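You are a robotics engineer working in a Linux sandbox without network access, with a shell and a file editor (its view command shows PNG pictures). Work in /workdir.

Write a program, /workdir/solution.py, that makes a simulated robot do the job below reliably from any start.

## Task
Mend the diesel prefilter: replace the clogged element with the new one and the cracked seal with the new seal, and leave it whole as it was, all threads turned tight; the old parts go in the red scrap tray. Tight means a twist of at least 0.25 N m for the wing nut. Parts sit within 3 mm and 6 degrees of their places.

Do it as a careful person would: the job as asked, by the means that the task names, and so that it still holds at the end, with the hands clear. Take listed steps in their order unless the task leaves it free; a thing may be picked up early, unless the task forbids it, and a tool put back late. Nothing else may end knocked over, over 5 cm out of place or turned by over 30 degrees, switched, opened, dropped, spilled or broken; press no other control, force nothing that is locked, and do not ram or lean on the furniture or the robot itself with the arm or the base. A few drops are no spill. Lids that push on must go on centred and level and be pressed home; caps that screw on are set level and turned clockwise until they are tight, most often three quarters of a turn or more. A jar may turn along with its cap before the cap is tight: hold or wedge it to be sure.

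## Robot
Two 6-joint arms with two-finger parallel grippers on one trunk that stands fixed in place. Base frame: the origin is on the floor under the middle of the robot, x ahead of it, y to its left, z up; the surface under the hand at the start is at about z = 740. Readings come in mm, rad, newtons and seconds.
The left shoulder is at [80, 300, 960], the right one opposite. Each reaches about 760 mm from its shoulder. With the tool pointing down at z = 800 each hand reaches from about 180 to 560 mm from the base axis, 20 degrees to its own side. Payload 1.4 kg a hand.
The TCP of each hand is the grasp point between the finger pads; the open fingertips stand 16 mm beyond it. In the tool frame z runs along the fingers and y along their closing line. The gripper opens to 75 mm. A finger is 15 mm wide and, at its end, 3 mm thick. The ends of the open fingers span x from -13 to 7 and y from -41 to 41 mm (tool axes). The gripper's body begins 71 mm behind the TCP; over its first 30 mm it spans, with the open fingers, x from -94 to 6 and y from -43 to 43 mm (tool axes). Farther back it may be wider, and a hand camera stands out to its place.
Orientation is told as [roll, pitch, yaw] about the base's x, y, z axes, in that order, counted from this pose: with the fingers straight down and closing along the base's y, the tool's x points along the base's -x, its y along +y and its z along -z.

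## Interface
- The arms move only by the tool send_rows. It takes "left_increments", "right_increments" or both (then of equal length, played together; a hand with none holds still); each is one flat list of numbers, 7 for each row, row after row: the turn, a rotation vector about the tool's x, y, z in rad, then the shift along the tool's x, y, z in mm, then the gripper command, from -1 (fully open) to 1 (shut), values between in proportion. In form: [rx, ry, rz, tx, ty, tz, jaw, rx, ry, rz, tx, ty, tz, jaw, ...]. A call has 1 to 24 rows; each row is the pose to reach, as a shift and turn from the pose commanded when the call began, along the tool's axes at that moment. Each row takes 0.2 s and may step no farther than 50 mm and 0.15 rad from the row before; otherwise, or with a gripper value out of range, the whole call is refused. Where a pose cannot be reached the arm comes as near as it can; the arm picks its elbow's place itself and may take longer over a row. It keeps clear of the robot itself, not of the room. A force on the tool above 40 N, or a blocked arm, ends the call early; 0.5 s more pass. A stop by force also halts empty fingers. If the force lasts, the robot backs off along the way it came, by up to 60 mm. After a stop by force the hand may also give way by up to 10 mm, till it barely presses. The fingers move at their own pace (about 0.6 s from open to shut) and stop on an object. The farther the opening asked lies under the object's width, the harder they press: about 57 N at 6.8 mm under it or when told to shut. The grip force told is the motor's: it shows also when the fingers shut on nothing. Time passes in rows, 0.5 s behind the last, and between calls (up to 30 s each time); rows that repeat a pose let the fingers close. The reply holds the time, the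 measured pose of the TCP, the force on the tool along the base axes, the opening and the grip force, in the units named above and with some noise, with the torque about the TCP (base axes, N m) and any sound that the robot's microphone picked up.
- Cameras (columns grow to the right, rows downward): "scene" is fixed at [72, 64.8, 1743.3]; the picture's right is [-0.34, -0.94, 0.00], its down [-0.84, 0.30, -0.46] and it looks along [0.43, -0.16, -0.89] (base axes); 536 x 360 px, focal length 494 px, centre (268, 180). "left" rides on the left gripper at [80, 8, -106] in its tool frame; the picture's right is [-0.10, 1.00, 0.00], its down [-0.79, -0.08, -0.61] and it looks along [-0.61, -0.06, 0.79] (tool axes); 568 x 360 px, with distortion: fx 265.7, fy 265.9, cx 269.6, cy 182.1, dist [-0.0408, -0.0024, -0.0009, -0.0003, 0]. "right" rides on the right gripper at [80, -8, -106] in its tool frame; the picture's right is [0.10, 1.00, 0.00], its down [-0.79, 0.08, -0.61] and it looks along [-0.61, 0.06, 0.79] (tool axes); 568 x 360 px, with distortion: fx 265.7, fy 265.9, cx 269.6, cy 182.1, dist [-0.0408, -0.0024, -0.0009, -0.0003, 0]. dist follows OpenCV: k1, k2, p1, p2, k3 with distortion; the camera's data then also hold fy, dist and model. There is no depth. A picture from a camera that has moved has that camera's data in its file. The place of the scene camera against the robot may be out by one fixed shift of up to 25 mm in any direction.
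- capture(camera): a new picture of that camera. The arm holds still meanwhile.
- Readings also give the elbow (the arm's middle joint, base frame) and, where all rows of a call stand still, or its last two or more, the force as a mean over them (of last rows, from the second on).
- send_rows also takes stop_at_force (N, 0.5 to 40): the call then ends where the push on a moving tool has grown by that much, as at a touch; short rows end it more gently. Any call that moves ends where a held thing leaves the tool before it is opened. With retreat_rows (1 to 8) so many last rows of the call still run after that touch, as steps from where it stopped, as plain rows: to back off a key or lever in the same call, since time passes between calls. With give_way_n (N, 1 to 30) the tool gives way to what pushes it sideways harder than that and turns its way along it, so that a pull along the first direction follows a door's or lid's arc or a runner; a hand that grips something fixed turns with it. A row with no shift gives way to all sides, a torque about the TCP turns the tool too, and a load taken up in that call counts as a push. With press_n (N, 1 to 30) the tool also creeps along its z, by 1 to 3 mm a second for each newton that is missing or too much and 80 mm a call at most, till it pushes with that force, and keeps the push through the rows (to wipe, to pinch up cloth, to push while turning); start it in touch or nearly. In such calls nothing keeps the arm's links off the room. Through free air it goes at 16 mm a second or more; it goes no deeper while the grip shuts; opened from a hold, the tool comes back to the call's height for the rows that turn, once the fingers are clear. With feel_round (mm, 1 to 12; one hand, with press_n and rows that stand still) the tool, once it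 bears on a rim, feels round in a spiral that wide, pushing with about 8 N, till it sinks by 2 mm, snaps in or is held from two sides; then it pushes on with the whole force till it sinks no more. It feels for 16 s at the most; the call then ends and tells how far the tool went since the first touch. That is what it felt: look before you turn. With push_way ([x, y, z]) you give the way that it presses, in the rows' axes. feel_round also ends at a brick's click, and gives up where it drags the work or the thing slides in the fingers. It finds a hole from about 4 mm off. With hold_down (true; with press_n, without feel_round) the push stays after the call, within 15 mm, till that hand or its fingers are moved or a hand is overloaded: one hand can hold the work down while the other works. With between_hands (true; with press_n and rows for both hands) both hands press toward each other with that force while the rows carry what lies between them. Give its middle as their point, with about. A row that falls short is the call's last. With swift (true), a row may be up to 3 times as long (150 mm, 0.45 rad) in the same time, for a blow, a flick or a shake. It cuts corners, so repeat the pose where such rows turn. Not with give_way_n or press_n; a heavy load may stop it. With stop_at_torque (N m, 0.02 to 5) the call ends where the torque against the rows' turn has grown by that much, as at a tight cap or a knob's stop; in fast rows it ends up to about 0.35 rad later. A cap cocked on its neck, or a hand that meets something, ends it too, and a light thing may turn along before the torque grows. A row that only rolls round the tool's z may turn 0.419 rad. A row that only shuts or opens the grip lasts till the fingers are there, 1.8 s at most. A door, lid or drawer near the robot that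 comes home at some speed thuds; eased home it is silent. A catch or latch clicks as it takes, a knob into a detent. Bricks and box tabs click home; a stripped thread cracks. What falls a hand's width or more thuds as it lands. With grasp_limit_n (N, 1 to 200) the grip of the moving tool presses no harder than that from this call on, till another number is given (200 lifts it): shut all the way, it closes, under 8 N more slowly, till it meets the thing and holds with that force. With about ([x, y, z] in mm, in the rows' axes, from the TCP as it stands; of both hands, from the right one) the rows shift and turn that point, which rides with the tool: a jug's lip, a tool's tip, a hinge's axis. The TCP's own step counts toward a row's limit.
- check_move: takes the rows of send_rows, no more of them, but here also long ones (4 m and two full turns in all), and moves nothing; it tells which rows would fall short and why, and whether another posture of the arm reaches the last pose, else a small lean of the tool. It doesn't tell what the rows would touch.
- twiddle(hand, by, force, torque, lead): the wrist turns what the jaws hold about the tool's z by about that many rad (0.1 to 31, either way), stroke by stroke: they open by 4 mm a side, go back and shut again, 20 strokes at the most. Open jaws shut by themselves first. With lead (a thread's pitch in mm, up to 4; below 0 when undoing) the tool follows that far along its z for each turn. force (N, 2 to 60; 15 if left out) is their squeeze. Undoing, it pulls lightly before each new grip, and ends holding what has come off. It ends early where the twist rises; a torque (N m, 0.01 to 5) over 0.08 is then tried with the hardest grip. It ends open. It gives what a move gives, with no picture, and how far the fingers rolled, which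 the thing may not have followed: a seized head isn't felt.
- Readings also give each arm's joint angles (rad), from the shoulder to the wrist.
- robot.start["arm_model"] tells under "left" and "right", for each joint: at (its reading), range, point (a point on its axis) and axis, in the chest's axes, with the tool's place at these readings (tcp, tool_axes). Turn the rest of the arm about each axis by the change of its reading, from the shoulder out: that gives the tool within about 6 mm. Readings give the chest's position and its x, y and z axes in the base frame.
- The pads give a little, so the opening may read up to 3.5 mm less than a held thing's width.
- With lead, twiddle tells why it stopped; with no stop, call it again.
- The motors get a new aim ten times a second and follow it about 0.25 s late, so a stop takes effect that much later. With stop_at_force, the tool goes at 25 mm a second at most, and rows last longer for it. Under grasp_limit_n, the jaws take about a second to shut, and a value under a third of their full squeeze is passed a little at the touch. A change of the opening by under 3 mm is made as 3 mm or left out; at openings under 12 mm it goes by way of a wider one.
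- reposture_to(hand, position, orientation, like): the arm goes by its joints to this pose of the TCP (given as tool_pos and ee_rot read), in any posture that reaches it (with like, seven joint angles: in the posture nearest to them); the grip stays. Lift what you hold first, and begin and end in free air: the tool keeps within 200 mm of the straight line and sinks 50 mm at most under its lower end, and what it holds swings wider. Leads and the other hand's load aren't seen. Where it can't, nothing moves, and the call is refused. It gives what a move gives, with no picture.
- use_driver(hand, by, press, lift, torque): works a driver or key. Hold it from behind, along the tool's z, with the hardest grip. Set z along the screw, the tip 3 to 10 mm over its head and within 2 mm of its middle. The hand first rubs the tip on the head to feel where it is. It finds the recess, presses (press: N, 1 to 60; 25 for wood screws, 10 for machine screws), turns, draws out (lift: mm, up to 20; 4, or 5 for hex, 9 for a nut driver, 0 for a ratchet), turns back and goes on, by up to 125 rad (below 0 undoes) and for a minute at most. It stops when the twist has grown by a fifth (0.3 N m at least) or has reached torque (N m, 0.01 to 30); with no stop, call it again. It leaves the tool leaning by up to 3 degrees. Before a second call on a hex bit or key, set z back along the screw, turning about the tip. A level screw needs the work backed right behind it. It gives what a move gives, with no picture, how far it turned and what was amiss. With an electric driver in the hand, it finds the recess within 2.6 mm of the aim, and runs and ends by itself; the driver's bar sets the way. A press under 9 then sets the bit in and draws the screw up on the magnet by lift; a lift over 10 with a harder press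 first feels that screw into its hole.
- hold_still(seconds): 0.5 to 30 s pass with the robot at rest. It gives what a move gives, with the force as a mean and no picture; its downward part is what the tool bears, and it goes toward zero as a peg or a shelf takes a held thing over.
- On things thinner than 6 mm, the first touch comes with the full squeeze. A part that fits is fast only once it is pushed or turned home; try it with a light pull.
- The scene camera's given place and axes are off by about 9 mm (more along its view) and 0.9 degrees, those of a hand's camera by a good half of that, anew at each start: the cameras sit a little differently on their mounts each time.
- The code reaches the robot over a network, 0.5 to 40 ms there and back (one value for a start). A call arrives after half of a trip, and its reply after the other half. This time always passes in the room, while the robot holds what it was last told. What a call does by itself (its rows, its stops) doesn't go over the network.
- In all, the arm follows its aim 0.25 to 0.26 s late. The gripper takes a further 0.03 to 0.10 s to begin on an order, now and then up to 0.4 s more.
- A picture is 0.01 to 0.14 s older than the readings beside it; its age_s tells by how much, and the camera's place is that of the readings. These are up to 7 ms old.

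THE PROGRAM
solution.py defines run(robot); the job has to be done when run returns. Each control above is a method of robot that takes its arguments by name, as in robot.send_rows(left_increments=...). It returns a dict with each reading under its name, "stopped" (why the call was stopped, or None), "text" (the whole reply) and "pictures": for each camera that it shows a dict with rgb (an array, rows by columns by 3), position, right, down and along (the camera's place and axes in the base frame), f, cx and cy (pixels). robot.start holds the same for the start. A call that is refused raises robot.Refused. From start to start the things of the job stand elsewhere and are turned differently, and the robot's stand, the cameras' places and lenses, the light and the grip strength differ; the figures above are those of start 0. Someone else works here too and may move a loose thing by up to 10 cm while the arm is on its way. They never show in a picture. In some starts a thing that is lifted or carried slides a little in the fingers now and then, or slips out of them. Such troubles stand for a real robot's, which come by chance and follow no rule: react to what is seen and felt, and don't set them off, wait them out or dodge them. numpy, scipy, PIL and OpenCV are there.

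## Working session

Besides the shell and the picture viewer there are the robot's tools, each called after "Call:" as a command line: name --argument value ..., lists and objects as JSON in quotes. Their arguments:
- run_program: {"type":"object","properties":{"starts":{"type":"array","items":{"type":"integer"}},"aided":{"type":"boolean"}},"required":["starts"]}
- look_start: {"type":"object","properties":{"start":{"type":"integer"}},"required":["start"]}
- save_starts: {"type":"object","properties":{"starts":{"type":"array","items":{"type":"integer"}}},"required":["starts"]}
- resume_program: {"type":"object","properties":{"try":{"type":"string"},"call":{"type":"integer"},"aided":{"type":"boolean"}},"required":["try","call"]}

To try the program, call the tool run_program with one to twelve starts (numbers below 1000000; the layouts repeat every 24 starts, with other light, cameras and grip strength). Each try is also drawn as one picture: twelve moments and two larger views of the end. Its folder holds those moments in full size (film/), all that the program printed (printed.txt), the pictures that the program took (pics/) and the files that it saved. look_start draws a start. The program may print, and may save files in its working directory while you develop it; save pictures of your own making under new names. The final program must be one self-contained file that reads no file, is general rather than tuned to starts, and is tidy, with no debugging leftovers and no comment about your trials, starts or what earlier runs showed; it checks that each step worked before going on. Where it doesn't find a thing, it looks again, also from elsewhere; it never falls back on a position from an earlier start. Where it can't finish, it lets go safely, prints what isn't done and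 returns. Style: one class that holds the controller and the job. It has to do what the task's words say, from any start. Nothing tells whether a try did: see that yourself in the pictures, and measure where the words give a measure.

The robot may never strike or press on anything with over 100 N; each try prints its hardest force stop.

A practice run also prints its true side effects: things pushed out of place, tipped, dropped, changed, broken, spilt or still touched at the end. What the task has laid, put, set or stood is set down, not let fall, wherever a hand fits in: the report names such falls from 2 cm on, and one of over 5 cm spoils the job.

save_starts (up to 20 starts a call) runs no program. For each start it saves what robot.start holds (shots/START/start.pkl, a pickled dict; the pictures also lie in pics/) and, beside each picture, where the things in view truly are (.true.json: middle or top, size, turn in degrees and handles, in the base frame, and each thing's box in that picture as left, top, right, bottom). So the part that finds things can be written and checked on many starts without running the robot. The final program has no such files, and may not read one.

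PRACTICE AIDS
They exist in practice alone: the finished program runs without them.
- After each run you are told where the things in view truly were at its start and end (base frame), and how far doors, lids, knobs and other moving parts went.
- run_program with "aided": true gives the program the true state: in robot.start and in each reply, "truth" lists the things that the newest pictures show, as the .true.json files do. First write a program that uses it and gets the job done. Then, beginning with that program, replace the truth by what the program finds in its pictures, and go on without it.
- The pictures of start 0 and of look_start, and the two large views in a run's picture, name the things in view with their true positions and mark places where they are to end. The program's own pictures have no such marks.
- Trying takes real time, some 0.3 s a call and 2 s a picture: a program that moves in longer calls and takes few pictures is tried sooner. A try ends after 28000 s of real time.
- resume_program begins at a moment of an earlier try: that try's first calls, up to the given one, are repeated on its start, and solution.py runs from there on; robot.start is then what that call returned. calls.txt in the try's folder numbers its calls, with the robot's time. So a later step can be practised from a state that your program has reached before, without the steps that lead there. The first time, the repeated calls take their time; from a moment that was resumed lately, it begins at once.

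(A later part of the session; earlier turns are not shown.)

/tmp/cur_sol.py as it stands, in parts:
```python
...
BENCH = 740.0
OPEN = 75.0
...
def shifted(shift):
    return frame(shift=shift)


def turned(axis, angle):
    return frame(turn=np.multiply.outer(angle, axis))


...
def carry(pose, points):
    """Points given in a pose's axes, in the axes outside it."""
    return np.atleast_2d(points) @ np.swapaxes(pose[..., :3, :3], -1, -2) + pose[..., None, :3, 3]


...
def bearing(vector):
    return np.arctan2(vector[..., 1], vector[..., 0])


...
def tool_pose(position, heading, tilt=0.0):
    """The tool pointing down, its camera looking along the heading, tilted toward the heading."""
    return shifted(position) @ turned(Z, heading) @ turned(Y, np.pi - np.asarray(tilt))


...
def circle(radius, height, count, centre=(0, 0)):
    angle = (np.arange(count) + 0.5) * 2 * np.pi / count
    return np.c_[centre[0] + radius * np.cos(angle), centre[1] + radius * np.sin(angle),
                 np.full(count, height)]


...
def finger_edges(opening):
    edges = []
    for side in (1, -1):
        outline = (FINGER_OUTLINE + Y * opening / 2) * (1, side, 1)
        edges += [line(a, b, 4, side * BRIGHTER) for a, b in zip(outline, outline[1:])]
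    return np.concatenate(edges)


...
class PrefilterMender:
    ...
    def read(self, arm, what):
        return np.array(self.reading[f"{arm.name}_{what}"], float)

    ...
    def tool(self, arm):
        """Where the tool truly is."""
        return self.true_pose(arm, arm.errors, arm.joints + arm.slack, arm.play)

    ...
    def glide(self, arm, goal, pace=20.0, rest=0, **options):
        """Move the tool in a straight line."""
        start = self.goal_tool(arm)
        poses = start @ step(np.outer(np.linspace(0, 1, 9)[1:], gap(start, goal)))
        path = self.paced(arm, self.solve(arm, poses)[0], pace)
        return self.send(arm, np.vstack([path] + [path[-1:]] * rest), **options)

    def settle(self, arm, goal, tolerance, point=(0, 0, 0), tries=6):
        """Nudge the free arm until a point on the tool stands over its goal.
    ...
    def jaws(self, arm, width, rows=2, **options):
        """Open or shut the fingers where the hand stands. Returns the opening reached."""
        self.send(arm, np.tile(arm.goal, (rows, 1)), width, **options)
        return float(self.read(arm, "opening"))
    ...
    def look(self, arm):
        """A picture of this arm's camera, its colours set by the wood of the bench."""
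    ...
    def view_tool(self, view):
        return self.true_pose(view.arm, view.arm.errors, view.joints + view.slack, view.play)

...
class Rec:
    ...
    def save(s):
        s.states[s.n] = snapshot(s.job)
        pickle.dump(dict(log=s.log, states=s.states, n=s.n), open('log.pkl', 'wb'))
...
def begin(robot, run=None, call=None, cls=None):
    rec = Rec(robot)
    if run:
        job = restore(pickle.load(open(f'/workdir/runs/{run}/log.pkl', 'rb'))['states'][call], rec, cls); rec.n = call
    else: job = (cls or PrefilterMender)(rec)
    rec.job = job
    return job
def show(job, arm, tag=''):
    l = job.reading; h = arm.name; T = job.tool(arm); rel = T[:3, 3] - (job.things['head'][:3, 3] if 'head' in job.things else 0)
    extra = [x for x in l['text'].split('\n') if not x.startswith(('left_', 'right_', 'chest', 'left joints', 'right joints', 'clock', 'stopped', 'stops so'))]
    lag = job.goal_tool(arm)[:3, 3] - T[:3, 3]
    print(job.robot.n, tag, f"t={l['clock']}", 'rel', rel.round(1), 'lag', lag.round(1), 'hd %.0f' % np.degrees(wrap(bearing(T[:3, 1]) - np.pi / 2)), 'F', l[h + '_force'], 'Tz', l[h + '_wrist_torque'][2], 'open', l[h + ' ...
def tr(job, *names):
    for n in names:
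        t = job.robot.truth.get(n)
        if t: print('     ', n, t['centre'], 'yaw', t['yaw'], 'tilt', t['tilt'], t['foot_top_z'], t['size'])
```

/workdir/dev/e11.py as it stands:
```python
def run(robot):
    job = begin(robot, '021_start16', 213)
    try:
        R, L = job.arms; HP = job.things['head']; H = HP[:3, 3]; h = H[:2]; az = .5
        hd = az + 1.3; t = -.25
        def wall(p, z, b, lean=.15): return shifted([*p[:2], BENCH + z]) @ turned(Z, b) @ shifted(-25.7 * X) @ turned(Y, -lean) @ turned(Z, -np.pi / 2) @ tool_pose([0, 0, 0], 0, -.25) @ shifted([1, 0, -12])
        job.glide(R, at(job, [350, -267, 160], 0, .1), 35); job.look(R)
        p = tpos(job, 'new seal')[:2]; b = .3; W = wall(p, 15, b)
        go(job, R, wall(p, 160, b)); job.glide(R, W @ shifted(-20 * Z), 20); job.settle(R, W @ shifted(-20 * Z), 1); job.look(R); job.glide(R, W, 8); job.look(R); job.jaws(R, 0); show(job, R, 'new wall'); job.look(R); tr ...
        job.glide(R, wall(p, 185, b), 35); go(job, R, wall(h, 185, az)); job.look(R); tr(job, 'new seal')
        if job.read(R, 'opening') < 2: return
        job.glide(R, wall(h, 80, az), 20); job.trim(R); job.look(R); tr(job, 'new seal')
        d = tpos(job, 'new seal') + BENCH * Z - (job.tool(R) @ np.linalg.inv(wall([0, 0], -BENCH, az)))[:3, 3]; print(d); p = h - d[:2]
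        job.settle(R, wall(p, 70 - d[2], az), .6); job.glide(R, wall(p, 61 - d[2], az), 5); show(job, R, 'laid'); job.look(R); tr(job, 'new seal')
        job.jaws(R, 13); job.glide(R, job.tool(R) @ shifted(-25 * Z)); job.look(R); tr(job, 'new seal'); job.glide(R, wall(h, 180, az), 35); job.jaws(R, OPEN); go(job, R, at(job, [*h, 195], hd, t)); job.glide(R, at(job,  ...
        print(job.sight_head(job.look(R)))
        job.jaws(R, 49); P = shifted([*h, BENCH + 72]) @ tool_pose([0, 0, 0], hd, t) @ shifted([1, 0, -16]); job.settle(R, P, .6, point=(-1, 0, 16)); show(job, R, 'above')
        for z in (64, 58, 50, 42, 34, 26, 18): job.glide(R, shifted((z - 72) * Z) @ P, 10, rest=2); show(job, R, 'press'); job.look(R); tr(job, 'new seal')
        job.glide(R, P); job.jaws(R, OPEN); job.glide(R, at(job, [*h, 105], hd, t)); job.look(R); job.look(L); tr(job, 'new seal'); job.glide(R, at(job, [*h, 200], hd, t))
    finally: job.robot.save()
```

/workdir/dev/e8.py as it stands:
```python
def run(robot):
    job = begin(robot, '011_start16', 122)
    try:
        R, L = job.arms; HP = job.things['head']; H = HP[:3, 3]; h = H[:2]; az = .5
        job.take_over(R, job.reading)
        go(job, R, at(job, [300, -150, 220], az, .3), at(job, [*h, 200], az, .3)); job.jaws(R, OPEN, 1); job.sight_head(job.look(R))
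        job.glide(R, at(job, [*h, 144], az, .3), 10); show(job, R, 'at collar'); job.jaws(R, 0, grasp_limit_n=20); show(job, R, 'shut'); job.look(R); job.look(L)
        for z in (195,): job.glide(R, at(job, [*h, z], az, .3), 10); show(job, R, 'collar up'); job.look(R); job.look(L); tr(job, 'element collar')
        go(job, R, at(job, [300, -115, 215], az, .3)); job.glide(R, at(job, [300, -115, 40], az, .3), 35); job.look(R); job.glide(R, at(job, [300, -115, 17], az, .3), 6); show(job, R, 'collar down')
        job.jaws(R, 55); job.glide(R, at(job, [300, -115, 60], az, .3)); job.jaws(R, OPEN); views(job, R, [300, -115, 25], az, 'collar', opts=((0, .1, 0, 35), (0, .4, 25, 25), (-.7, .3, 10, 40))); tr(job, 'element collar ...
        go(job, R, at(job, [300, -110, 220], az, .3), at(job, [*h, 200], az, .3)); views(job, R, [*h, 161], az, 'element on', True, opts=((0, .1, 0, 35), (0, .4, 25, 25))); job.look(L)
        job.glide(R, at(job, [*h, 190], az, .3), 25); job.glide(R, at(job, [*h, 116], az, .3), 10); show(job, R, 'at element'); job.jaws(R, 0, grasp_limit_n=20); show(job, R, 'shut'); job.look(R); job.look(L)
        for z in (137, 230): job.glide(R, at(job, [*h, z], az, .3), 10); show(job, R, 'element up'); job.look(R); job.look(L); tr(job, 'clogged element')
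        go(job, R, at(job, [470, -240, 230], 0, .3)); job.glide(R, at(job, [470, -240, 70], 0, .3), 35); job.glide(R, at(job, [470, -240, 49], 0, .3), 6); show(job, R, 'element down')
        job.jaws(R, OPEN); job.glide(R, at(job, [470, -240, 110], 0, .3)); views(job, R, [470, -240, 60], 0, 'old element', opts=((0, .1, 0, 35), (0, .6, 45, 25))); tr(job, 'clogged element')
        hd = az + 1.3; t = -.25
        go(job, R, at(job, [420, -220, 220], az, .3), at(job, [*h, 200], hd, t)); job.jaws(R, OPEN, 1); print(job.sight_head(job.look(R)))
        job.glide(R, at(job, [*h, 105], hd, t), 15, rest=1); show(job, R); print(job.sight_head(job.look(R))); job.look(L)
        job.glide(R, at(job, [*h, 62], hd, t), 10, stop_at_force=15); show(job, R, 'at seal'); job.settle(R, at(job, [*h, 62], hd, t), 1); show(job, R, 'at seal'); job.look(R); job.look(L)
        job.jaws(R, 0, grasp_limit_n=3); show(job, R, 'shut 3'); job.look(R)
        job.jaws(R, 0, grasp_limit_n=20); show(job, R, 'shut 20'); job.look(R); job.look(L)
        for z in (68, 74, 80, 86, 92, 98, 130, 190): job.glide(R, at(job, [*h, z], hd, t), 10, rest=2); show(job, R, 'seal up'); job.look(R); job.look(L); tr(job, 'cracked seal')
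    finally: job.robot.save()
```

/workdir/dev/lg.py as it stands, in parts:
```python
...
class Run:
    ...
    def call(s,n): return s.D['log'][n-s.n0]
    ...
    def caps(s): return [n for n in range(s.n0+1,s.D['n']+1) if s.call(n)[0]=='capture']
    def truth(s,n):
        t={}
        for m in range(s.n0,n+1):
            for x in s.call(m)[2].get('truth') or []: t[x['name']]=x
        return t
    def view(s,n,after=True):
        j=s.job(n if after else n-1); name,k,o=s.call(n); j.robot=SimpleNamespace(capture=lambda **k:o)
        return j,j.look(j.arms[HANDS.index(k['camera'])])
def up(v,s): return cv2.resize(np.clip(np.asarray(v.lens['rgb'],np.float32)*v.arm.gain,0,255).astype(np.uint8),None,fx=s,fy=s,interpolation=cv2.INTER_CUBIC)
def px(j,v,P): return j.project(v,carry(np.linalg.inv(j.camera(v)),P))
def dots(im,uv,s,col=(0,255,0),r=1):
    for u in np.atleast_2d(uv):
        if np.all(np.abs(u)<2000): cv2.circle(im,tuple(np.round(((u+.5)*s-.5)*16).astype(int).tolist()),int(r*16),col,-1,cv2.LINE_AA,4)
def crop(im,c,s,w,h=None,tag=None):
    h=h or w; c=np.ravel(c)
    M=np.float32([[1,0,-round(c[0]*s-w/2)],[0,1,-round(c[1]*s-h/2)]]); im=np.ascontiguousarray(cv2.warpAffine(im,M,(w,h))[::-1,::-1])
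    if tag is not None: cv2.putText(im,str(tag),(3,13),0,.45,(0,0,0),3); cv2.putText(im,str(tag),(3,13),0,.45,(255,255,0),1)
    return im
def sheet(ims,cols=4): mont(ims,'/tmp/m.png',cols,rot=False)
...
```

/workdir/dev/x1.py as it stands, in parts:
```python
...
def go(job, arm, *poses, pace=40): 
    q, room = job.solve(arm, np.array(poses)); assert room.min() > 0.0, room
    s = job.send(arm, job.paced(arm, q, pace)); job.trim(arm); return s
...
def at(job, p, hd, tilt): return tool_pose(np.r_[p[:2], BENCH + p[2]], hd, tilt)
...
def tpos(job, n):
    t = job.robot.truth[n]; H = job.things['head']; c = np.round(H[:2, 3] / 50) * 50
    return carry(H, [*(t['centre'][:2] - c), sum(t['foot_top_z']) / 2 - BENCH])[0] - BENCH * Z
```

View /tmp/m.png

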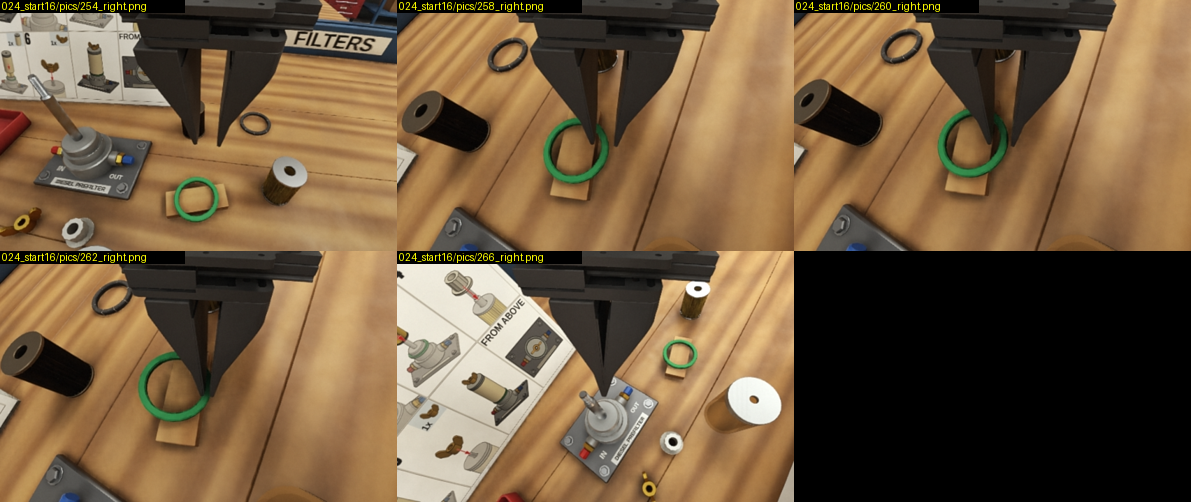

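```bash
cd /workdir && python3 - <<'E'
import sys; sys.path.insert(0,'dev')
from lg import *
r=Run('024'); ims=[]
for n in r.caps():
    j,v=r.view(n); H=j.things['head']
    P=H@shifted([-38,-167,15])
    print(n,H[:3,3],np.degrees(bearing(H[:3,0])),carry(np.linalg.inv(H),carry(j.view_tool(v),[-1,0,12])))
    im=up(v,2); dots(im,px(j,v,carry(P,circle(25.7,0,24))),2,(255,0,0),1.5)
    dots(im,px(j,v,carry(H@shifted([-9,-276,60]),circle(20.2,0,24))),2,(255,0,0),1.5)
    dots(im,px(j,v,carry(j.view_tool(v),finger_edges(v.opening)[:,:3])),2,(0,255,255),1)
    ims.append(crop(im,px(j,v,P[:3,3]),2,300,tag=n))
sheet(ims,5)
E
```

```text
215 [397.22 -87.96 740.  ] -1.4294580232439473 [[ -40.21 -180.61  147.23]]
219 [397.22 -87.96 740.  ] -1.4294580232439473 [[ -62.57 -180.73   33.03]]
221 [397.22 -87.96 740.  ] -1.4294580232439473 [[ -59.92 -176.75   19.3 ]]
223 [397.22 -87.96 740.  ] -1.4294580232439473 [[ -57.43 -175.68   20.66]]
226 [397.22 -87.96 740.  ] -1.4294580232439473 [[-22.28 -12.02 185.13]]
```

View /tmp/m.png

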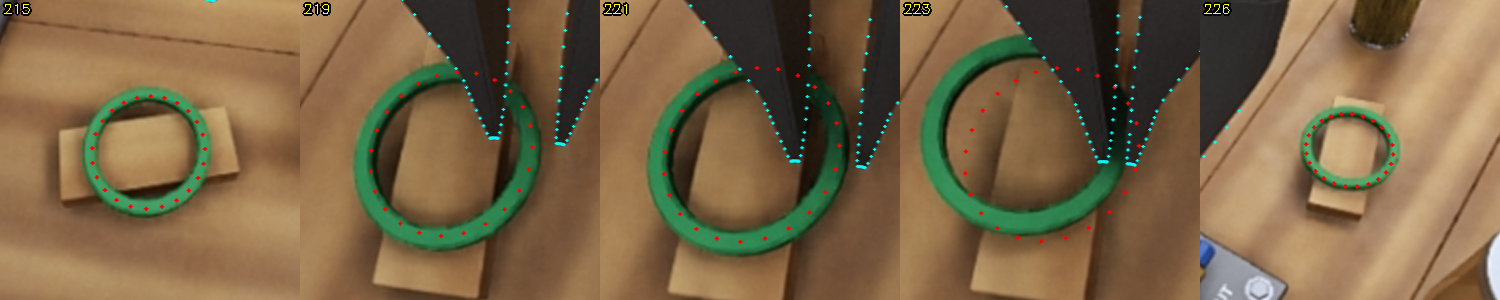

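```bash
cd /workdir && cat > dev/e12.py <<'E'
def run(robot):
    job = begin(robot, '006_start16', 54)
    try:
        R, L = job.arms; HP = job.things['head']; H = HP[:3, 3]; h = H[:2]; az = .5
        def wall(p, z, b, lean, depth): return shifted([*p[:2], BENCH + z]) @ turned(Z, b) @ shifted(-25.7 * X) @ turned(Y, -lean) @ tool_pose([0, 0, 0], -np.pi / 2) @ shifted([1, 0, depth - 16])
        go(job, R, at(job, [330, -290, 160], 0, .1)); job.jaws(R, 16); job.look(R)
        b = .3
        for lean, depth, force, to, z0, z1 in [(.65, 6, 25, None, 15, 15), (.65, 6, 200, None, 15, 15), (.65, 6, 8, None, 15, 15), (.4, 4.5, 25, (290, -230), 15, 9), (0, 3.5, 25, None, 3, 3), (0, 5, 10, None, 3, 3), (0, 5, 200, None, 3, 3)]:
            p = tpos(job, 'new seal')[:2]; W = wall(p, z0, b, lean, depth); print('---', lean, depth, force)
            go(job, R, shifted(Z * 90) @ W); job.glide(R, W @ shifted(-20 * Z), 25); job.settle(R, W @ shifted(-20 * Z), 1); job.glide(R, W, 8); show(job, R, 'at'); job.look(R); job.jaws(R, 0, grasp_limit_n=force); show(job, R, 'new wall'); job.look(R); tr(job, 'new seal')
            job.glide(R, shifted(Z * 100) @ W, 20); show(job, R, 'up'); job.look(R); tr(job, 'new seal')
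            W = wall(to or p, z1 + 1, b, lean, depth); job.glide(R, shifted(Z * 30) @ W, 30); job.glide(R, W, 10); show(job, R, 'down'); job.jaws(R, 16); job.glide(R, W @ shifted(-30 * Z)); job.look(R); tr(job, 'new seal', 'seal rest')
    finally: job.robot.save()
E
dev/mk x1.py e12.py
```

```text
(no output)
```

Call:
resume_program --try "006_start16" --call 54 --aided true

```text
start 16: the program ran to its end; ended at 154 s after 101 calls; force stops 0; side effects: none; picture: runs/025_start16/film.png
truly, at the start (base frame, mm): new seal middle [362.0, -267.0, 755.0], turned -73.0 degrees; new element middle [391.0, -376.0, 770.0], turned 51.0 degrees; element collar middle [400.0, -100.0, 872.0], turned -90.0 degrees; filter bowl middle [400.0, -100.0, 842.0], turned -90.0 degrees; wing nut middle [400.0, -100.0, 899.0], turned -90.0 degrees; clogged element middle [400.0, -100.0, 833.0], turned -90.0 degrees; cracked seal middle [400.0, -100.0, 793.0], turned -90.0 degrees; scrap top [400.0, 170.0, 744.0], turned -90.0 degrees; seal rest middle [362.0, -267.0, 746.0], turned -73.0 degrees; red scrap tray middle [400.0, 170.0, 755.0], turned -90.0 degrees; leaflet middle [626.0, 26.0, 873.0], turned -86.0 degrees
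truly, at the end (base frame, mm): new seal middle [290.0, -241.0, 743.0], turned -70.0 degrees; new element middle [391.0, -376.0, 770.0], turned 51.0 degrees; filter bowl middle [400.0, -100.0, 842.0], turned -90.0 degrees; wing nut middle [400.0, -100.0, 899.0], turned -90.0 degrees; clogged element middle [400.0, -100.0, 833.0], turned -90.0 degrees; cracked seal middle [400.0, -100.0, 793.0], turned -90.0 degrees; scrap top [400.0, 170.0, 744.0], turned -90.0 degrees; seal rest middle [362.0, -267.0, 746.0], turned -73.0 degrees; red scrap tray middle [400.0, 170.0, 755.0], turned -90.0 degrees; leaflet middle [626.0, 26.0, 873.0], turned -86.0 degrees
.0, 32.0, 12.0]
--- 0 3.5 25
118 at t=122.7 rel [-131.8 -144.9   16.1] lag [ 0.5 -0.2 -0.6] hd -73 F [-1.2, -1.9, 4.1] Tz -0.01 open 15.8 0.1  
120 new wall t=124.6 rel [-129.8 -145.    16.2] lag [-1.5  0.  -0.7] hd -73 F [0.7, 0.0, 1.4] Tz 0.01 open 6.2 25.2  
      new seal [297.0, -241.0, 743.0] yaw -71.0 tilt 0 [740.0, 746.0] [58.0, 58.0, 6.0]
122 up t=126.2 rel [-128.8 -144.3  116.3] lag [-2.5 -0.8 -0.9] hd -72 F [-2.9, -0.6, -1.0] Tz 0.03 open 6.2 24.9  
      new seal [300.0, -241.0, 843.0] yaw -71.0 tilt 1 [839.0, 846.0] [58.0, 58.0, 6.0]
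125 down t=128.7 rel [-131.6 -144.7   17.2] lag [ 0.3 -0.1 -0.7] hd -73 F [-2.4, 0.2, 3.2] Tz -0.05 open 6.2 24.7  
      new seal [295.0, -241.0, 743.0] yaw -71.0 tilt 0 [740.0, 746.0] [58.0, 58.0, 6.0]
      seal rest [362.0, -267.0, 746.0] yaw -73.0 tilt 0 [740.0, 752.0] [80.0, 32.0, 12.0]
--- 0 5 10
131 at t=134.8 rel [-133.6 -145.    15.9] lag [ 0.3  0.1 -1.9] hd -73 F [0.0, 0.6, 7.4] Tz -0.06 open 16.2 0.0  
133 new wall t=136.3 rel [-133.9 -145.    16.1] lag [ 0.6  0.1 -2.1] hd -73 F [0.1, -1.0, 5.1] Tz -0.02 open 6.6 7.8  
      new seal [293.0, -242.0, 743.0] yaw -71.0 tilt 0 [740.0, 746.0] [58.0, 58.0, 6.0]
135 up t=137.9 rel [-131.6 -144.7  115. ] lag [-1.7 -0.3 -1.2] hd -73 F [1.3, 0.0, -3.4] Tz -0.01 open 6.6 8.1  
      new seal [297.0, -241.0, 841.0] yaw -71.0 tilt 1 [838.0, 845.0] [58.0, 58.0, 6.0]
138 down t=140.5 rel [-134.1 -143.4   16. ] lag [ 0.9 -1.8 -1. ] hd -73 F [-1.0, -1.1, 5.9] Tz 0.0 open 6.6 8.1  
      new seal [292.0, -240.0, 743.0] yaw -71.0 tilt 0 [740.0, 746.0] [58.0, 58.0, 6.0]
      seal rest [362.0, -267.0, 746.0] yaw -73.0 tilt 0 [740.0, 752.0] [80.0, 32.0, 12.0]
--- 0 5 200
145 at t=146.9 rel [-137.5 -143.7   16.2] lag [ 1.2 -0.3 -2.2] hd -73 F [-1.0, -0.7, 6.9] Tz -0.05 open 15.5 0.0  
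147 new wall t=148.1 rel [-136.8 -143.7   16. ] lag [ 0.5 -0.3 -2. ] hd -73 F [-0.5, 0.3, 3.9] Tz 0.05 open 5.8 58.0  
      new seal [290.0, -240.0, 743.0] yaw -70.0 tilt 1 [740.0, 747.0] [58.0, 58.0, 6.0]
149 up t=149.7 rel [-134.8 -143.8  115.4] lag [-1.6  0.3 -1.6] hd -73 F [0.9, 0.0, -2.3] Tz -0.06 open 5.8 58.5  
      new seal [294.0, -240.0, 842.0] yaw -70.0 tilt 1 [838.0, 846.0] [58.0, 58.0, 6.0]
152 down t=152.2 rel [-136.6 -143.6   16.2] lag [ 0.4 -0.6 -1.2] hd -73 F [0.1, -0.5, 1.8] Tz 0.02 open 5.8 57.8  
      new seal [290.0, -241.0, 743.0] yaw -70.0 tilt 0 [740.0, 746.0] [58.0, 58.0, 6.0]
      seal rest [362.0, -267.0, 746.0] yaw -73.0 tilt 0 [740.0, 752.0] [80.0, 32.0, 12.0]
```

```bash
cd /workdir && cat runs/025_start16/printed.txt | cut -c1-170
```

```text
--- 0.65 6 25
61 at t=73.5 rel [ -71.8 -174.7   23. ] lag [-1.  0.  0.] hd -73 F [-1.9, -1.4, 4.8] Tz 0.12 open 15.5 0.0  
63 new wall t=75.1 rel [ -71.  -175.1   23.2] lag [-1.9  0.8 -0.2] hd -73 F [-2.0, -0.3, 1.1] Tz -0.04 open 7.8 40.3  
      new seal [363.0, -266.0, 755.0] yaw -72.0 tilt 1 [752.0, 759.0] [58.0, 58.0, 6.0]
65 up t=76.7 rel [ -71.8 -173.6  122.5] lag [-0.9 -1.2  0.4] hd -73 F [3.6, 0.6, -3.5] Tz -0.09 open 7.8 40.0  
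      new seal [363.0, -265.0, 853.0] yaw -72.0 tilt 1 [850.0, 857.0] [58.0, 58.0, 6.0]
68 down t=79.0 rel [ -74.4 -174.2   23.7] lag [1.6 0.2 0.2] hd -73 F [1.1, 1.0, 2.9] Tz -0.04 open 7.8 39.4  
      new seal [359.0, -265.0, 755.0] yaw -72.0 tilt 0 [752.0, 758.0] [58.0, 58.0, 6.0]
      seal rest [362.0, -267.0, 746.0] yaw -73.0 tilt 0 [740.0, 752.0] [80.0, 32.0, 12.0]
--- 0.65 6 200
75 at t=85.3 rel [ -74.1 -172.3   23.1] lag [-1.7 -0.5 -0.1] hd -73 F [-1.8, -1.1, 1.9] Tz 0.07 open 15.8 0.0  
77 new wall t=86.5 rel [ -74.2 -172.3   22.3] lag [-1.6 -0.4  0.8] hd -73 F [-1.6, 0.2, 1.2] Tz 0.01 open 7.8 57.4  
      new seal [359.0, -265.0, 756.0] yaw -71.0 tilt 4 [751.0, 762.0] [58.0, 58.0, 6.0]
79 up t=88.0 rel [ -74.9 -171.3  125.4] lag [-0.8 -1.2 -2.5] hd -73 F [1.3, 0.6, -4.1] Tz 0.01 open 7.7 58.3  
      new seal [359.0, -264.0, 858.0] yaw -71.0 tilt 4 [853.0, 864.0] [58.0, 58.0, 6.0]
82 down t=90.4 rel [ -78.3 -170.3   23.1] lag [ 2.5 -1.8  0.8] hd -73 F [-1.4, -0.2, 5.0] Tz 0.08 open 7.8 58.1  
      new seal [355.0, -263.0, 755.0] yaw -72.0 tilt 0 [752.0, 758.0] [58.0, 58.0, 6.0]
      seal rest [362.0, -267.0, 746.0] yaw -73.0 tilt 0 [740.0, 752.0] [80.0, 32.0, 12.0]
--- 0.65 6 8
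89 at t=96.9 rel [ -80.2 -171.1   23.2] lag [ 0.4 -0.1 -0.3] hd -73 F [-2.5, -1.0, 4.2] Tz 0.06 open 15.7 0.0  
91 new wall t=98.4 rel [ -79.5 -171.6   23.6] lag [-0.2  0.8 -0.7] hd -73 F [-0.5, 0.4, -0.1] Tz -0.02 open 8.5 6.3  
      new seal [354.0, -263.0, 755.0] yaw -72.0 tilt 2 [751.0, 760.0] [58.0, 58.0, 6.0]
93 up t=100.0 rel [ -79.4 -169.9  123.7] lag [-0.2 -0.8 -0.8] hd -73 F [0.1, 1.2, -4.7] Tz -0.01 open 8.5 5.7  
      new seal [356.0, -261.0, 854.0] yaw -72.0 tilt 2 [850.0, 858.0] [58.0, 58.0, 6.0]
96 down t=102.3 rel [ -83.2 -170.7   23.3] lag [3.5 1.  0.6] hd -73 F [0.4, -0.2, 3.7] Tz -0.06 open 8.5 6.5  
      new seal [350.0, -262.0, 755.0] yaw -71.0 tilt 0 [752.0, 758.0] [58.0, 58.0, 6.0]
      seal rest [362.0, -267.0, 746.0] yaw -73.0 tilt 0 [740.0, 752.0] [80.0, 32.0, 12.0]
--- 0.4 4.5 25
104 at t=109.2 rel [ -82.5 -170.3   26.7] lag [-0.7  1.  -1.3] hd -73 F [-4.0, -0.7, 3.1] Tz 0.05 open 15.5 0.0  
106 new wall t=111.1 rel [ -79.9 -169.9   27.4] lag [-3.3  0.6 -1.9] hd -73 F [-0.2, -0.1, 0.0] Tz -0.03 open 5.9 23.9  
      new seal [351.0, -261.0, 763.0] yaw -72.0 tilt 25 [748.0, 778.0] [58.0, 58.0, 6.0]
108 up t=113.4 rel [ -81.4 -167.8  128.2] lag [-1.7 -0.9 -2.7] hd -73 F [0.0, -0.3, -1.7] Tz 0.04 open 5.9 20.5  
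      new seal [351.0, -260.0, 862.0] yaw -72.0 tilt 23 [848.0, 876.0] [58.0, 58.0, 6.0]
111 down t=116.1 rel [-137.4 -149.8   21.1] lag [ 1.   0.4 -0.5] hd -73 F [0.5, 0.5, 3.2] Tz -0.07 open 5.9 20.8  
      new seal [297.0, -241.0, 743.0] yaw -72.0 tilt 0 [740.0, 746.0] [58.0, 58.0, 6.0]
      seal rest [362.0, -267.0, 746.0] yaw -73.0 tilt 0 [740.0, 752.0] [80.0, 32.0, 12.0]
--- 0 3.5 25
118 at t=122.7 rel [-131.8 -144.9   16.1] lag [ 0.5 -0.2 -0.6] hd -73 F [-1.2, -1.9, 4.1] Tz -0.01 open 15.8 0.1  
120 new wall t=124.6 rel [-129.8 -145.    16.2] lag [-1.5  0.  -0.7] hd -73 F [0.7, 0.0, 1.4] Tz 0.01 open 6.2 25.2  
      new seal [297.0, -241.0, 743.0] yaw -71.0 tilt 0 [740.0, 746.0] [58.0, 58.0, 6.0]
122 up t=126.2 rel [-128.8 -144.3  116.3] lag [-2.5 -0.8 -0.9] hd -72 F [-2.9, -0.6, -1.0] Tz 0.03 open 6.2 24.9  
      new seal [300.0, -241.0, 843.0] yaw -71.0 tilt 1 [839.0, 846.0] [58.0, 58.0, 6.0]
125 down t=128.7 rel [-131.6 -144.7   17.2] lag [ 0.3 -0.1 -0.7] hd -73 F [-2.4, 0.2, 3.2] Tz -0.05 open 6.2 24.7  
      new seal [295.0, -241.0, 743.0] yaw -71.0 tilt 0 [740.0, 746.0] [58.0, 58.0, 6.0]
      seal rest [362.0, -267.0, 746.0] yaw -73.0 tilt 0 [740.0, 752.0] [80.0, 32.0, 12.0]
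--- 0 5 10
131 at t=134.8 rel [-133.6 -145.    15.9] lag [ 0.3  0.1 -1.9] hd -73 F [0.0, 0.6, 7.4] Tz -0.06 open 16.2 0.0  
133 new wall t=136.3 rel [-133.9 -145.    16.1] lag [ 0.6  0.1 -2.1] hd -73 F [0.1, -1.0, 5.1] Tz -0.02 open 6.6 7.8  
      new seal [293.0, -242.0, 743.0] yaw -71.0 tilt 0 [740.0, 746.0] [58.0, 58.0, 6.0]
135 up t=137.9 rel [-131.6 -144.7  115. ] lag [-1.7 -0.3 -1.2] hd -73 F [1.3, 0.0, -3.4] Tz -0.01 open 6.6 8.1  
      new seal [297.0, -241.0, 841.0] yaw -71.0 tilt 1 [838.0, 845.0] [58.0, 58.0, 6.0]
138 down t=140.5 rel [-134.1 -143.4   16. ] lag [ 0.9 -1.8 -1. ] hd -73 F [-1.0, -1.1, 5.9] Tz 0.0 open 6.6 8.1  
      new seal [292.0, -240.0, 743.0] yaw -71.0 tilt 0 [740.0, 746.0] [58.0, 58.0, 6.0]
      seal rest [362.0, -267.0, 746.0] yaw -73.0 tilt 0 [740.0, 752.0] [80.0, 32.0, 12.0]
--- 0 5 200
145 at t=146.9 rel [-137.5 -143.7   16.2] lag [ 1.2 -0.3 -2.2] hd -73 F [-1.0, -0.7, 6.9] Tz -0.05 open 15.5 0.0  
147 new wall t=148.1 rel [-136.8 -143.7   16. ] lag [ 0.5 -0.3 -2. ] hd -73 F [-0.5, 0.3, 3.9] Tz 0.05 open 5.8 58.0  
      new seal [290.0, -240.0, 743.0] yaw -70.0 tilt 1 [740.0, 747.0] [58.0, 58.0, 6.0]
149 up t=149.7 rel [-134.8 -143.8  115.4] lag [-1.6  0.3 -1.6] hd -73 F [0.9, 0.0, -2.3] Tz -0.06 open 5.8 58.5  
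      new seal [294.0, -240.0, 842.0] yaw -70.0 tilt 1 [838.0, 846.0] [58.0, 58.0, 6.0]
152 down t=152.2 rel [-136.6 -143.6   16.2] lag [ 0.4 -0.6 -1.2] hd -73 F [0.1, -0.5, 1.8] Tz 0.02 open 5.8 57.8  
      new seal [290.0, -241.0, 743.0] yaw -70.0 tilt 0 [740.0, 746.0] [58.0, 58.0, 6.0]
      seal rest [362.0, -267.0, 746.0] yaw -73.0 tilt 0 [740.0, 752.0] [80.0, 32.0, 12.0]
```

```bash
cd /workdir
python3 - <<'E'
s=open('/workdir/dev/e11.py').read()
import re
a=s.index("        def wall"); b=s.index("\n",a)
s=s[:a]+"        def wall(p, z, b): return shifted([*p[:2], BENCH + z]) @ turned(Z, b) @ shifted(-25.7 * X) @ tool_pose([0, 0, 0], -np.pi / 2, -.3) @ shifted([3, 0, -14])"+s[b:]
open('/workdir/dev/e11.py','w').write(s)
E
dev/mk x1.py e11.py
```

```text
(no output)
```

Call:
resume_program --try "021_start16" --call 213 --aided true

```text
start 16: the program ran to its end; ended at 297 s after 13 calls; force stops 0; side effects: none; picture: runs/026_start16/film.png
truly, at the start (base frame, mm): new seal middle [362.0, -267.0, 755.0], turned -73.0 degrees; new element middle [391.0, -376.0, 770.0], turned 51.0 degrees; element collar middle [400.0, -100.0, 872.0], turned -90.0 degrees; filter bowl middle [400.0, -100.0, 842.0], turned -90.0 degrees; wing nut middle [400.0, -100.0, 899.0], turned -90.0 degrees; clogged element middle [400.0, -100.0, 833.0], turned -90.0 degrees; cracked seal middle [400.0, -100.0, 793.0], turned -90.0 degrees; scrap top [400.0, 170.0, 744.0], turned -90.0 degrees; seal rest middle [362.0, -267.0, 746.0], turned -73.0 degrees; red scrap tray middle [400.0, 170.0, 755.0], turned -90.0 degrees; leaflet middle [626.0, 26.0, 873.0], turned -86.0 degrees
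truly, at the end (base frame, mm): new seal middle [362.0, -267.0, 755.0], turned -73.0 degrees; new element middle [394.0, -375.0, 770.0], turned 51.0 degrees; element collar middle [303.0, -130.0, 749.0], turned -106.0 degrees; filter bowl middle [258.0, -210.0, 786.0], turned -77.0 degrees; wing nut middle [298.0, -58.0, 752.0], turned 142.0 degrees; clogged element middle [488.0, -239.0, 770.0], turned -114.0 degrees; cracked seal middle [521.0, -351.0, 743.0], turned -146.0 degrees; scrap top [400.0, 170.0, 744.0], turned -90.0 degrees; red scrap tray middle [400.0, 170.0, 755.0], turned -90.0 degrees; leaflet middle [626.0, 26.0, 873.0], turned -86.0 degrees; seal rest middle [362.0, -267.0, 746.0], turned -73.0 degrees
222 new wall t=293.8 rel [ -60.  -177.1   36.6] lag [-6.6  1.3 -7.4] hd -73 F [-0.7, -0.2, 7.8] Tz 0.0 open 0.0 17.3  
      new seal [362.0, -267.0, 755.0] yaw -73.0 tilt 0 [752.0, 758.0] [58.0, 58.0, 6.0]
      seal rest [362.0, -267.0, 746.0] yaw -73.0 tilt 0 [740.0, 752.0] [80.0, 32.0, 12.0]
      new seal [362.0, -267.0, 755.0] yaw -73.0 tilt 0 [752.0, 758.0] [58.0, 58.0, 6.0]
```

```bash
cd /workdir && cat runs/026_start16/printed.txt | cut -c1-170 | head -24
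```

```text
222 new wall t=293.8 rel [ -60.  -177.1   36.6] lag [-6.6  1.3 -7.4] hd -73 F [-0.7, -0.2, 7.8] Tz 0.0 open 0.0 17.3  
      new seal [362.0, -267.0, 755.0] yaw -73.0 tilt 0 [752.0, 758.0] [58.0, 58.0, 6.0]
      seal rest [362.0, -267.0, 746.0] yaw -73.0 tilt 0 [740.0, 752.0] [80.0, 32.0, 12.0]
      new seal [362.0, -267.0, 755.0] yaw -73.0 tilt 0 [752.0, 758.0] [58.0, 58.0, 6.0]
```

```bash
cd /workdir && python3 - <<'E'
s=open('/workdir/dev/e11.py').read()
s=s.replace("        p = tpos(job, 'new seal')[:2]; b = .3;","""        e = tpos(job, 'new element')[:2]; job.jaws(R, OPEN); go(job, R, at(job, [*e, 120], -.2, .2)); job.glide(R, at(job, [*e, 50], -.2, .2), 15); job.jaws(R, 0, grasp_limit_n=25); job.glide(R, at(job, [*e, 80], -.2, .2)); job.glide(R, at(job, [330, -480, 80], -.5, .2)); job.glide(R, at(job, [330, -480, 48], -.5, .2), 10); job.jaws(R, OPEN); job.glide(R, at(job, [330, -480, 160], -.5, .2)); job.jaws(R, 15)
        p = tpos(job, 'new seal')[:2]; b = .3;""")
open('/workdir/dev/e11.py','w').write(s)
E
dev/mk x1.py e11.py
```

```text
(no output)
```

Call:
resume_program --try "021_start16" --call 213 --aided true

```text
start 16: the program ran to its end; ended at 314 s after 23 calls; force stops 0; side effects: none; picture: runs/027_start16/film.png
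truly, at the start (base frame, mm): new seal middle [362.0, -267.0, 755.0], turned -73.0 degrees; new element middle [391.0, -376.0, 770.0], turned 51.0 degrees; element collar middle [400.0, -100.0, 872.0], turned -90.0 degrees; filter bowl middle [400.0, -100.0, 842.0], turned -90.0 degrees; wing nut middle [400.0, -100.0, 899.0], turned -90.0 degrees; clogged element middle [400.0, -100.0, 833.0], turned -90.0 degrees; cracked seal middle [400.0, -100.0, 793.0], turned -90.0 degrees; scrap top [400.0, 170.0, 744.0], turned -90.0 degrees; seal rest middle [362.0, -267.0, 746.0], turned -73.0 degrees; red scrap tray middle [400.0, 170.0, 755.0], turned -90.0 degrees; leaflet middle [626.0, 26.0, 873.0], turned -86.0 degrees
truly, at the end (base frame, mm): new seal middle [358.0, -279.0, 755.0], turned -104.0 degrees; new element middle [345.0, -493.0, 770.0], turned 34.0 degrees; element collar middle [303.0, -130.0, 749.0], turned -106.0 degrees; filter bowl middle [258.0, -210.0, 786.0], turned -77.0 degrees; wing nut middle [298.0, -58.0, 752.0], turned 142.0 degrees; clogged element middle [488.0, -239.0, 770.0], turned -114.0 degrees; cracked seal middle [521.0, -351.0, 743.0], turned -146.0 degrees; scrap top [400.0, 170.0, 744.0], turned -90.0 degrees; red scrap tray middle [400.0, 170.0, 755.0], turned -90.0 degrees; leaflet middle [626.0, 26.0, 873.0], turned -86.0 degrees; seal rest middle [365.0, -267.0, 746.0], turned -75.0 degrees
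232 new wall t=310.8 rel [ -67.  -174.3   27.8] lag [ 0.7 -2.1  1.3] hd -73 F [-0.8, 0.0, 0.6] Tz -0.02 open 0.0 12.5  
      new seal [356.0, -280.0, 758.0] yaw -101.0 tilt 29 [736.0, 780.0] [58.0, 58.0, 6.0]
      seal rest [365.0, -267.0, 746.0] yaw -75.0 tilt 0 [740.0, 752.0] [80.0, 32.0, 12.0]
      new seal [358.0, -279.0, 755.0] yaw -104.0 tilt 0 [752.0, 758.0] [58.0, 58.0, 6.0]
```

```bash
cd /workdir && cat runs/027_start16/printed.txt | cut -c1-170 | head -14
```

```text
232 new wall t=310.8 rel [ -67.  -174.3   27.8] lag [ 0.7 -2.1  1.3] hd -73 F [-0.8, 0.0, 0.6] Tz -0.02 open 0.0 12.5  
      new seal [356.0, -280.0, 758.0] yaw -101.0 tilt 29 [736.0, 780.0] [58.0, 58.0, 6.0]
      seal rest [365.0, -267.0, 746.0] yaw -75.0 tilt 0 [740.0, 752.0] [80.0, 32.0, 12.0]
      new seal [358.0, -279.0, 755.0] yaw -104.0 tilt 0 [752.0, 758.0] [58.0, 58.0, 6.0]
```

```bash
cd /workdir && python3 - <<'E'
import sys; sys.path.insert(0,'dev')
from lg import *
r=Run('027'); ims=[]
for n in r.caps()[1:]:
    j,v=r.view(n); H=j.things['head']
    P=H@shifted([-38,-167,15]); t=r.truth(n)
    print(n,carry(np.linalg.inv(P),carry(j.view_tool(v),[-3,0,14])),t['new seal']['centre'],t['new seal']['tilt'],t['seal rest']['centre'])
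    im=up(v,2); dots(im,px(j,v,carry(P,circle(25.7,0,24))),2,(255,0,0),1.5)
    ims.append(crop(im,px(j,v,P[:3,3]),2,300,tag=n))
sheet(ims,5)
for n in range(225,234):
    c=r.call(n); o=c[2]
    if c[0]!='capture': print(n,o['right_tool_pos'],o['right_opening'],o['right_finger_force'],o['right_force'],o['stopped'])
E
```

```text
229 [[-21.84 -13.63  18.56]] [362.0, -267.0, 755.0] 0 [362.0, -267.0, 746.0]
231 [[-23.22  -9.62   0.9 ]] [362.0, -267.0, 755.0] 0 [362.0, -267.0, 746.0]
233 [[-25.07  -7.75  -1.42]] [356.0, -280.0, 758.0] 29 [365.0, -267.0, 746.0]
236 [[ 19.11 157.02 173.4 ]] [358.0, -279.0, 755.0] 0 [365.0, -267.0, 746.0]
225 [347.5, -492.0, 903.1] 14.9 0.1 [-1.7, 0.5, -0.2] None
226 [340.5, -273.9, 916.3] 14.9 0.2 [0.3, -0.4, -0.7] None
227 [341.8, -282.6, 788.3] 14.9 0.1 [-0.3, -0.8, 1.5] None
228 [342.1, -283.7, 788.0] 14.9 0.1 [-1.7, -0.2, 0.6] None
230 [340.5, -278.2, 770.4] 14.9 0.0 [0.5, -2.2, 2.6] None
232 [338.7, -276.3, 768.1] 0.0 12.5 [-0.8, 0.0, 0.6] None
```

View /tmp/m.png

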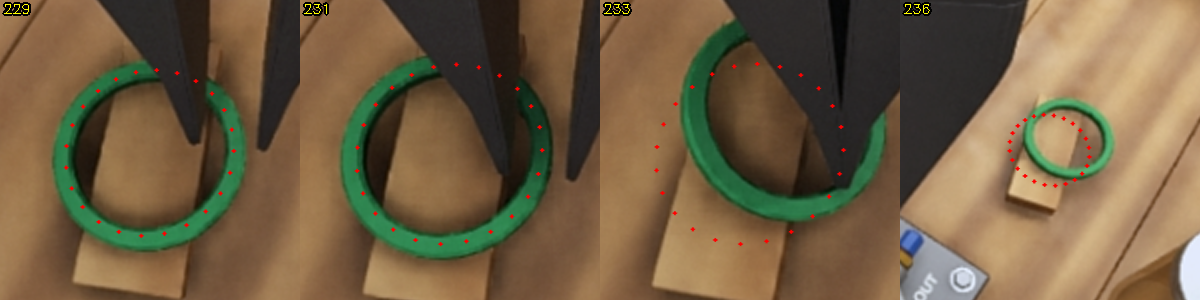

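```bash
cd /workdir; cat > dev/e12.py <<'E'
def run(robot):
    job = begin(robot, '006_start16', 54); rng = np.random.default_rng(1)
    try:
        R, L = job.arms; HP = job.things['head']; H = HP[:3, 3]; h = H[:2]; az = .5
        def wall(p, z, b, lean, roll, tilt, x0, depth): return shifted([*p[:2], BENCH + z]) @ turned(Z, b) @ shifted(-25.7 * X) @ turned(Y, -lean) @ tool_pose([0, 0, 0], roll * np.pi / 2, tilt) @ shifted([-x0, 0, depth - 16])
        go(job, R, at(job, [330, -290, 160], 0, .1)); job.look(R)
        e = tpos(job, 'new element')[:2]; go(job, R, at(job, [*e, 120], -.2, .2)); job.glide(R, at(job, [*e, 50], -.2, .2), 15); job.jaws(R, 0, grasp_limit_n=25); job.glide(R, at(job, [*e, 80], -.2, .2)); job.glide(R, at(job, [450, -500, 80], -.5, .2)); job.glide(R, at(job, [450, -500, 48], -.5, .2), 10); job.jaws(R, OPEN); job.glide(R, at(job, [450, -500, 160], -.5, .2)); job.jaws(R, 16)
        go(job, R, at(job, [330, -290, 160], 0, .1)); job.look(R)
        for kind in ['flat'] * 6 + ['diag'] * 6:
            p = tpos(job, 'new seal'); yaw = np.radians(job.robot.truth['seal rest']['yaw']) - .025; err = rng.normal(size=3) * (1.5, 1.5, 1)
            a = (yaw, 0, 1, -.33, -3.5, 2) if kind == 'flat' else (yaw + np.pi / 2, .78, -1, 0, -2, 6)
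            W = shifted(err) @ wall(p, p[2], *a); down = 4 * (kind == 'flat')
            go(job, R, shifted(Z * 90) @ W); job.glide(R, W @ shifted(-15 * Z), 25); job.settle(R, W @ shifted(-15 * Z), 1); job.glide(R, shifted(-down * Z) @ W, 8); job.jaws(R, 0, grasp_limit_n=25)
            job.glide(R, shifted(Z * 60) @ W, 20); job.look(R); t = job.robot.truth['new seal']; d = tpos(job, 'new seal') + BENCH * Z - (job.tool(R) @ np.linalg.inv(wall([0, 0], -BENCH, *a)))[:3, 3]
            print(job.robot.n, kind, err, 'open', job.read(R, 'opening'), job.read(R, 'finger_force'), 'tilt', t['tilt'], 'yaw', t['yaw'], 'd', d, job.robot.truth['seal rest']['centre'])
            if job.read(R, 'opening') > 2:
                W = wall(tpos(job, 'seal rest') - d, 14, *a); job.settle(R, shifted(Z * 12) @ W, 1); job.glide(R, W, 10)
            job.jaws(R, 16); job.glide(R, W @ shifted(-30 * Z)); job.look(R)
    finally: job.robot.save()
E
dev/mk x1.py e12.py
```

```text
(no output)
```

Call:
resume_program --try "006_start16" --call 54 --aided true

```text
start 16: the program ran to its end; ended at 229 s after 167 calls; force stops 0; side effects: none; picture: runs/028_start16/film.png
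truly, at the start (base frame, mm): new seal middle [362.0, -267.0, 755.0], turned -73.0 degrees; new element middle [391.0, -376.0, 770.0], turned 51.0 degrees; element collar middle [400.0, -100.0, 872.0], turned -90.0 degrees; filter bowl middle [400.0, -100.0, 842.0], turned -90.0 degrees; wing nut middle [400.0, -100.0, 899.0], turned -90.0 degrees; clogged element middle [400.0, -100.0, 833.0], turned -90.0 degrees; cracked seal middle [400.0, -100.0, 793.0], turned -90.0 degrees; scrap top [400.0, 170.0, 744.0], turned -90.0 degrees; seal rest middle [362.0, -267.0, 746.0], turned -73.0 degrees; red scrap tray middle [400.0, 170.0, 755.0], turned -90.0 degrees; leaflet middle [626.0, 26.0, 873.0], turned -86.0 degrees
truly, at the end (base frame, mm): new seal middle [366.0, -264.0, 755.0], turned -82.0 degrees; new element middle [464.0, -510.0, 770.0], turned 34.0 degrees; filter bowl middle [400.0, -100.0, 842.0], turned -90.0 degrees; wing nut middle [400.0, -100.0, 899.0], turned -90.0 degrees; clogged element middle [400.0, -100.0, 833.0], turned -90.0 degrees; cracked seal middle [400.0, -100.0, 793.0], turned -90.0 degrees; scrap top [400.0, 170.0, 744.0], turned -90.0 degrees; seal rest middle [364.0, -263.0, 746.0], turned -73.0 degrees; red scrap tray middle [400.0, 170.0, 755.0], turned -90.0 degrees; leaflet middle [626.0, 26.0, 873.0], turned -86.0 degrees
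74 flat [0.52 1.23 0.33] open 6.2 42.8 tilt 1 yaw -74.0 d [-0.21  0.54 -1.53] [362.0, -265.0, 746.0]
86 flat [-1.95  1.36  0.45] open 1.0 0.0 tilt 0 yaw -84.0 d [-10.27   4.39 -57.95] [362.0, -265.0, 746.0]
95 flat [-0.81  0.87  0.36] open 6.1 37.2 tilt 4 yaw -87.0 d [-1.26  0.23 -2.51] [361.0, -265.0, 746.0]
107 flat [0.44 0.04 0.55] open 6.6 27.5 tilt 0 yaw -90.0 d [ 0.35  1.15 -1.89] [361.0, -264.0, 746.0]
121 flat [-1.1  -0.24 -0.48] open 6.1 39.9 tilt 3 yaw -94.0 d [-1.29  0.68 -2.42] [360.0, -264.0, 746.0]
133 flat [ 0.9   0.06 -0.29] open 6.6 22.4 tilt 0 yaw -92.0 d [ 0.75  0.48 -1.81] [361.0, -264.0, 746.0]
145 diag [-1.17 -0.39  0.01] open 7.8 38.6 tilt 12 yaw -89.0 d [-1.75  2.24  3.98] [360.0, -264.0, 746.0]
159 diag [-0.41  1.94  1.01] open 7.7 37.0 tilt 13 yaw -82.0 d [-0.87  1.92  3.77] [360.0, -264.0, 746.0]
173 diag [-4.07 -2.83 -0.17] open 7.4 40.8 tilt 10 yaw -84.0 d [-0.22  3.59  1.66] [362.0, -264.0, 746.0]
188 diag [-0.63  0.32  0.22] open 7.7 33.5 tilt 19 yaw -79.0 d [-1.54  3.39  7.24] [362.0, -264.0, 746.0]
201 diag [ 3.18 -1.67 -0.38] open 7.8 39.2 tilt 5 yaw -82.0 d [-2.35  3.42  1.73] [362.0, -264.0, 746.0]
214 diag [3.06 0.97 0.66] open 7.8 37.7 tilt 2 yaw -83.0 d [-1.65  1.34 -1.53] [363.0, -263.0, 746.0]
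```

```bash
cd /workdir; python3 - <<'E'
s=open('/workdir/dev/e11.py').read()
s=s.replace("begin(robot, '021_start16', 213)","begin(robot, '027_start16', 225)").replace("'new element'","'clogged element'").replace("330, -480","430, -480").replace("b = .3;","b = -1.3;").replace("-np.pi / 2, -.3) @ shifted([3,","np.pi / 2, -.33) @ shifted([3.5,").replace("job.glide(R, W, 8)","job.glide(R, shifted(-4 * Z) @ W, 8)")
s=s.replace("wall(p, 61 - d[2], az)","wall(p, 62 - d[2], az)")
open('/workdir/dev/e11.py','w').write(s)
E
dev/mk x1.py e11.py
```

```text
(no output)
```

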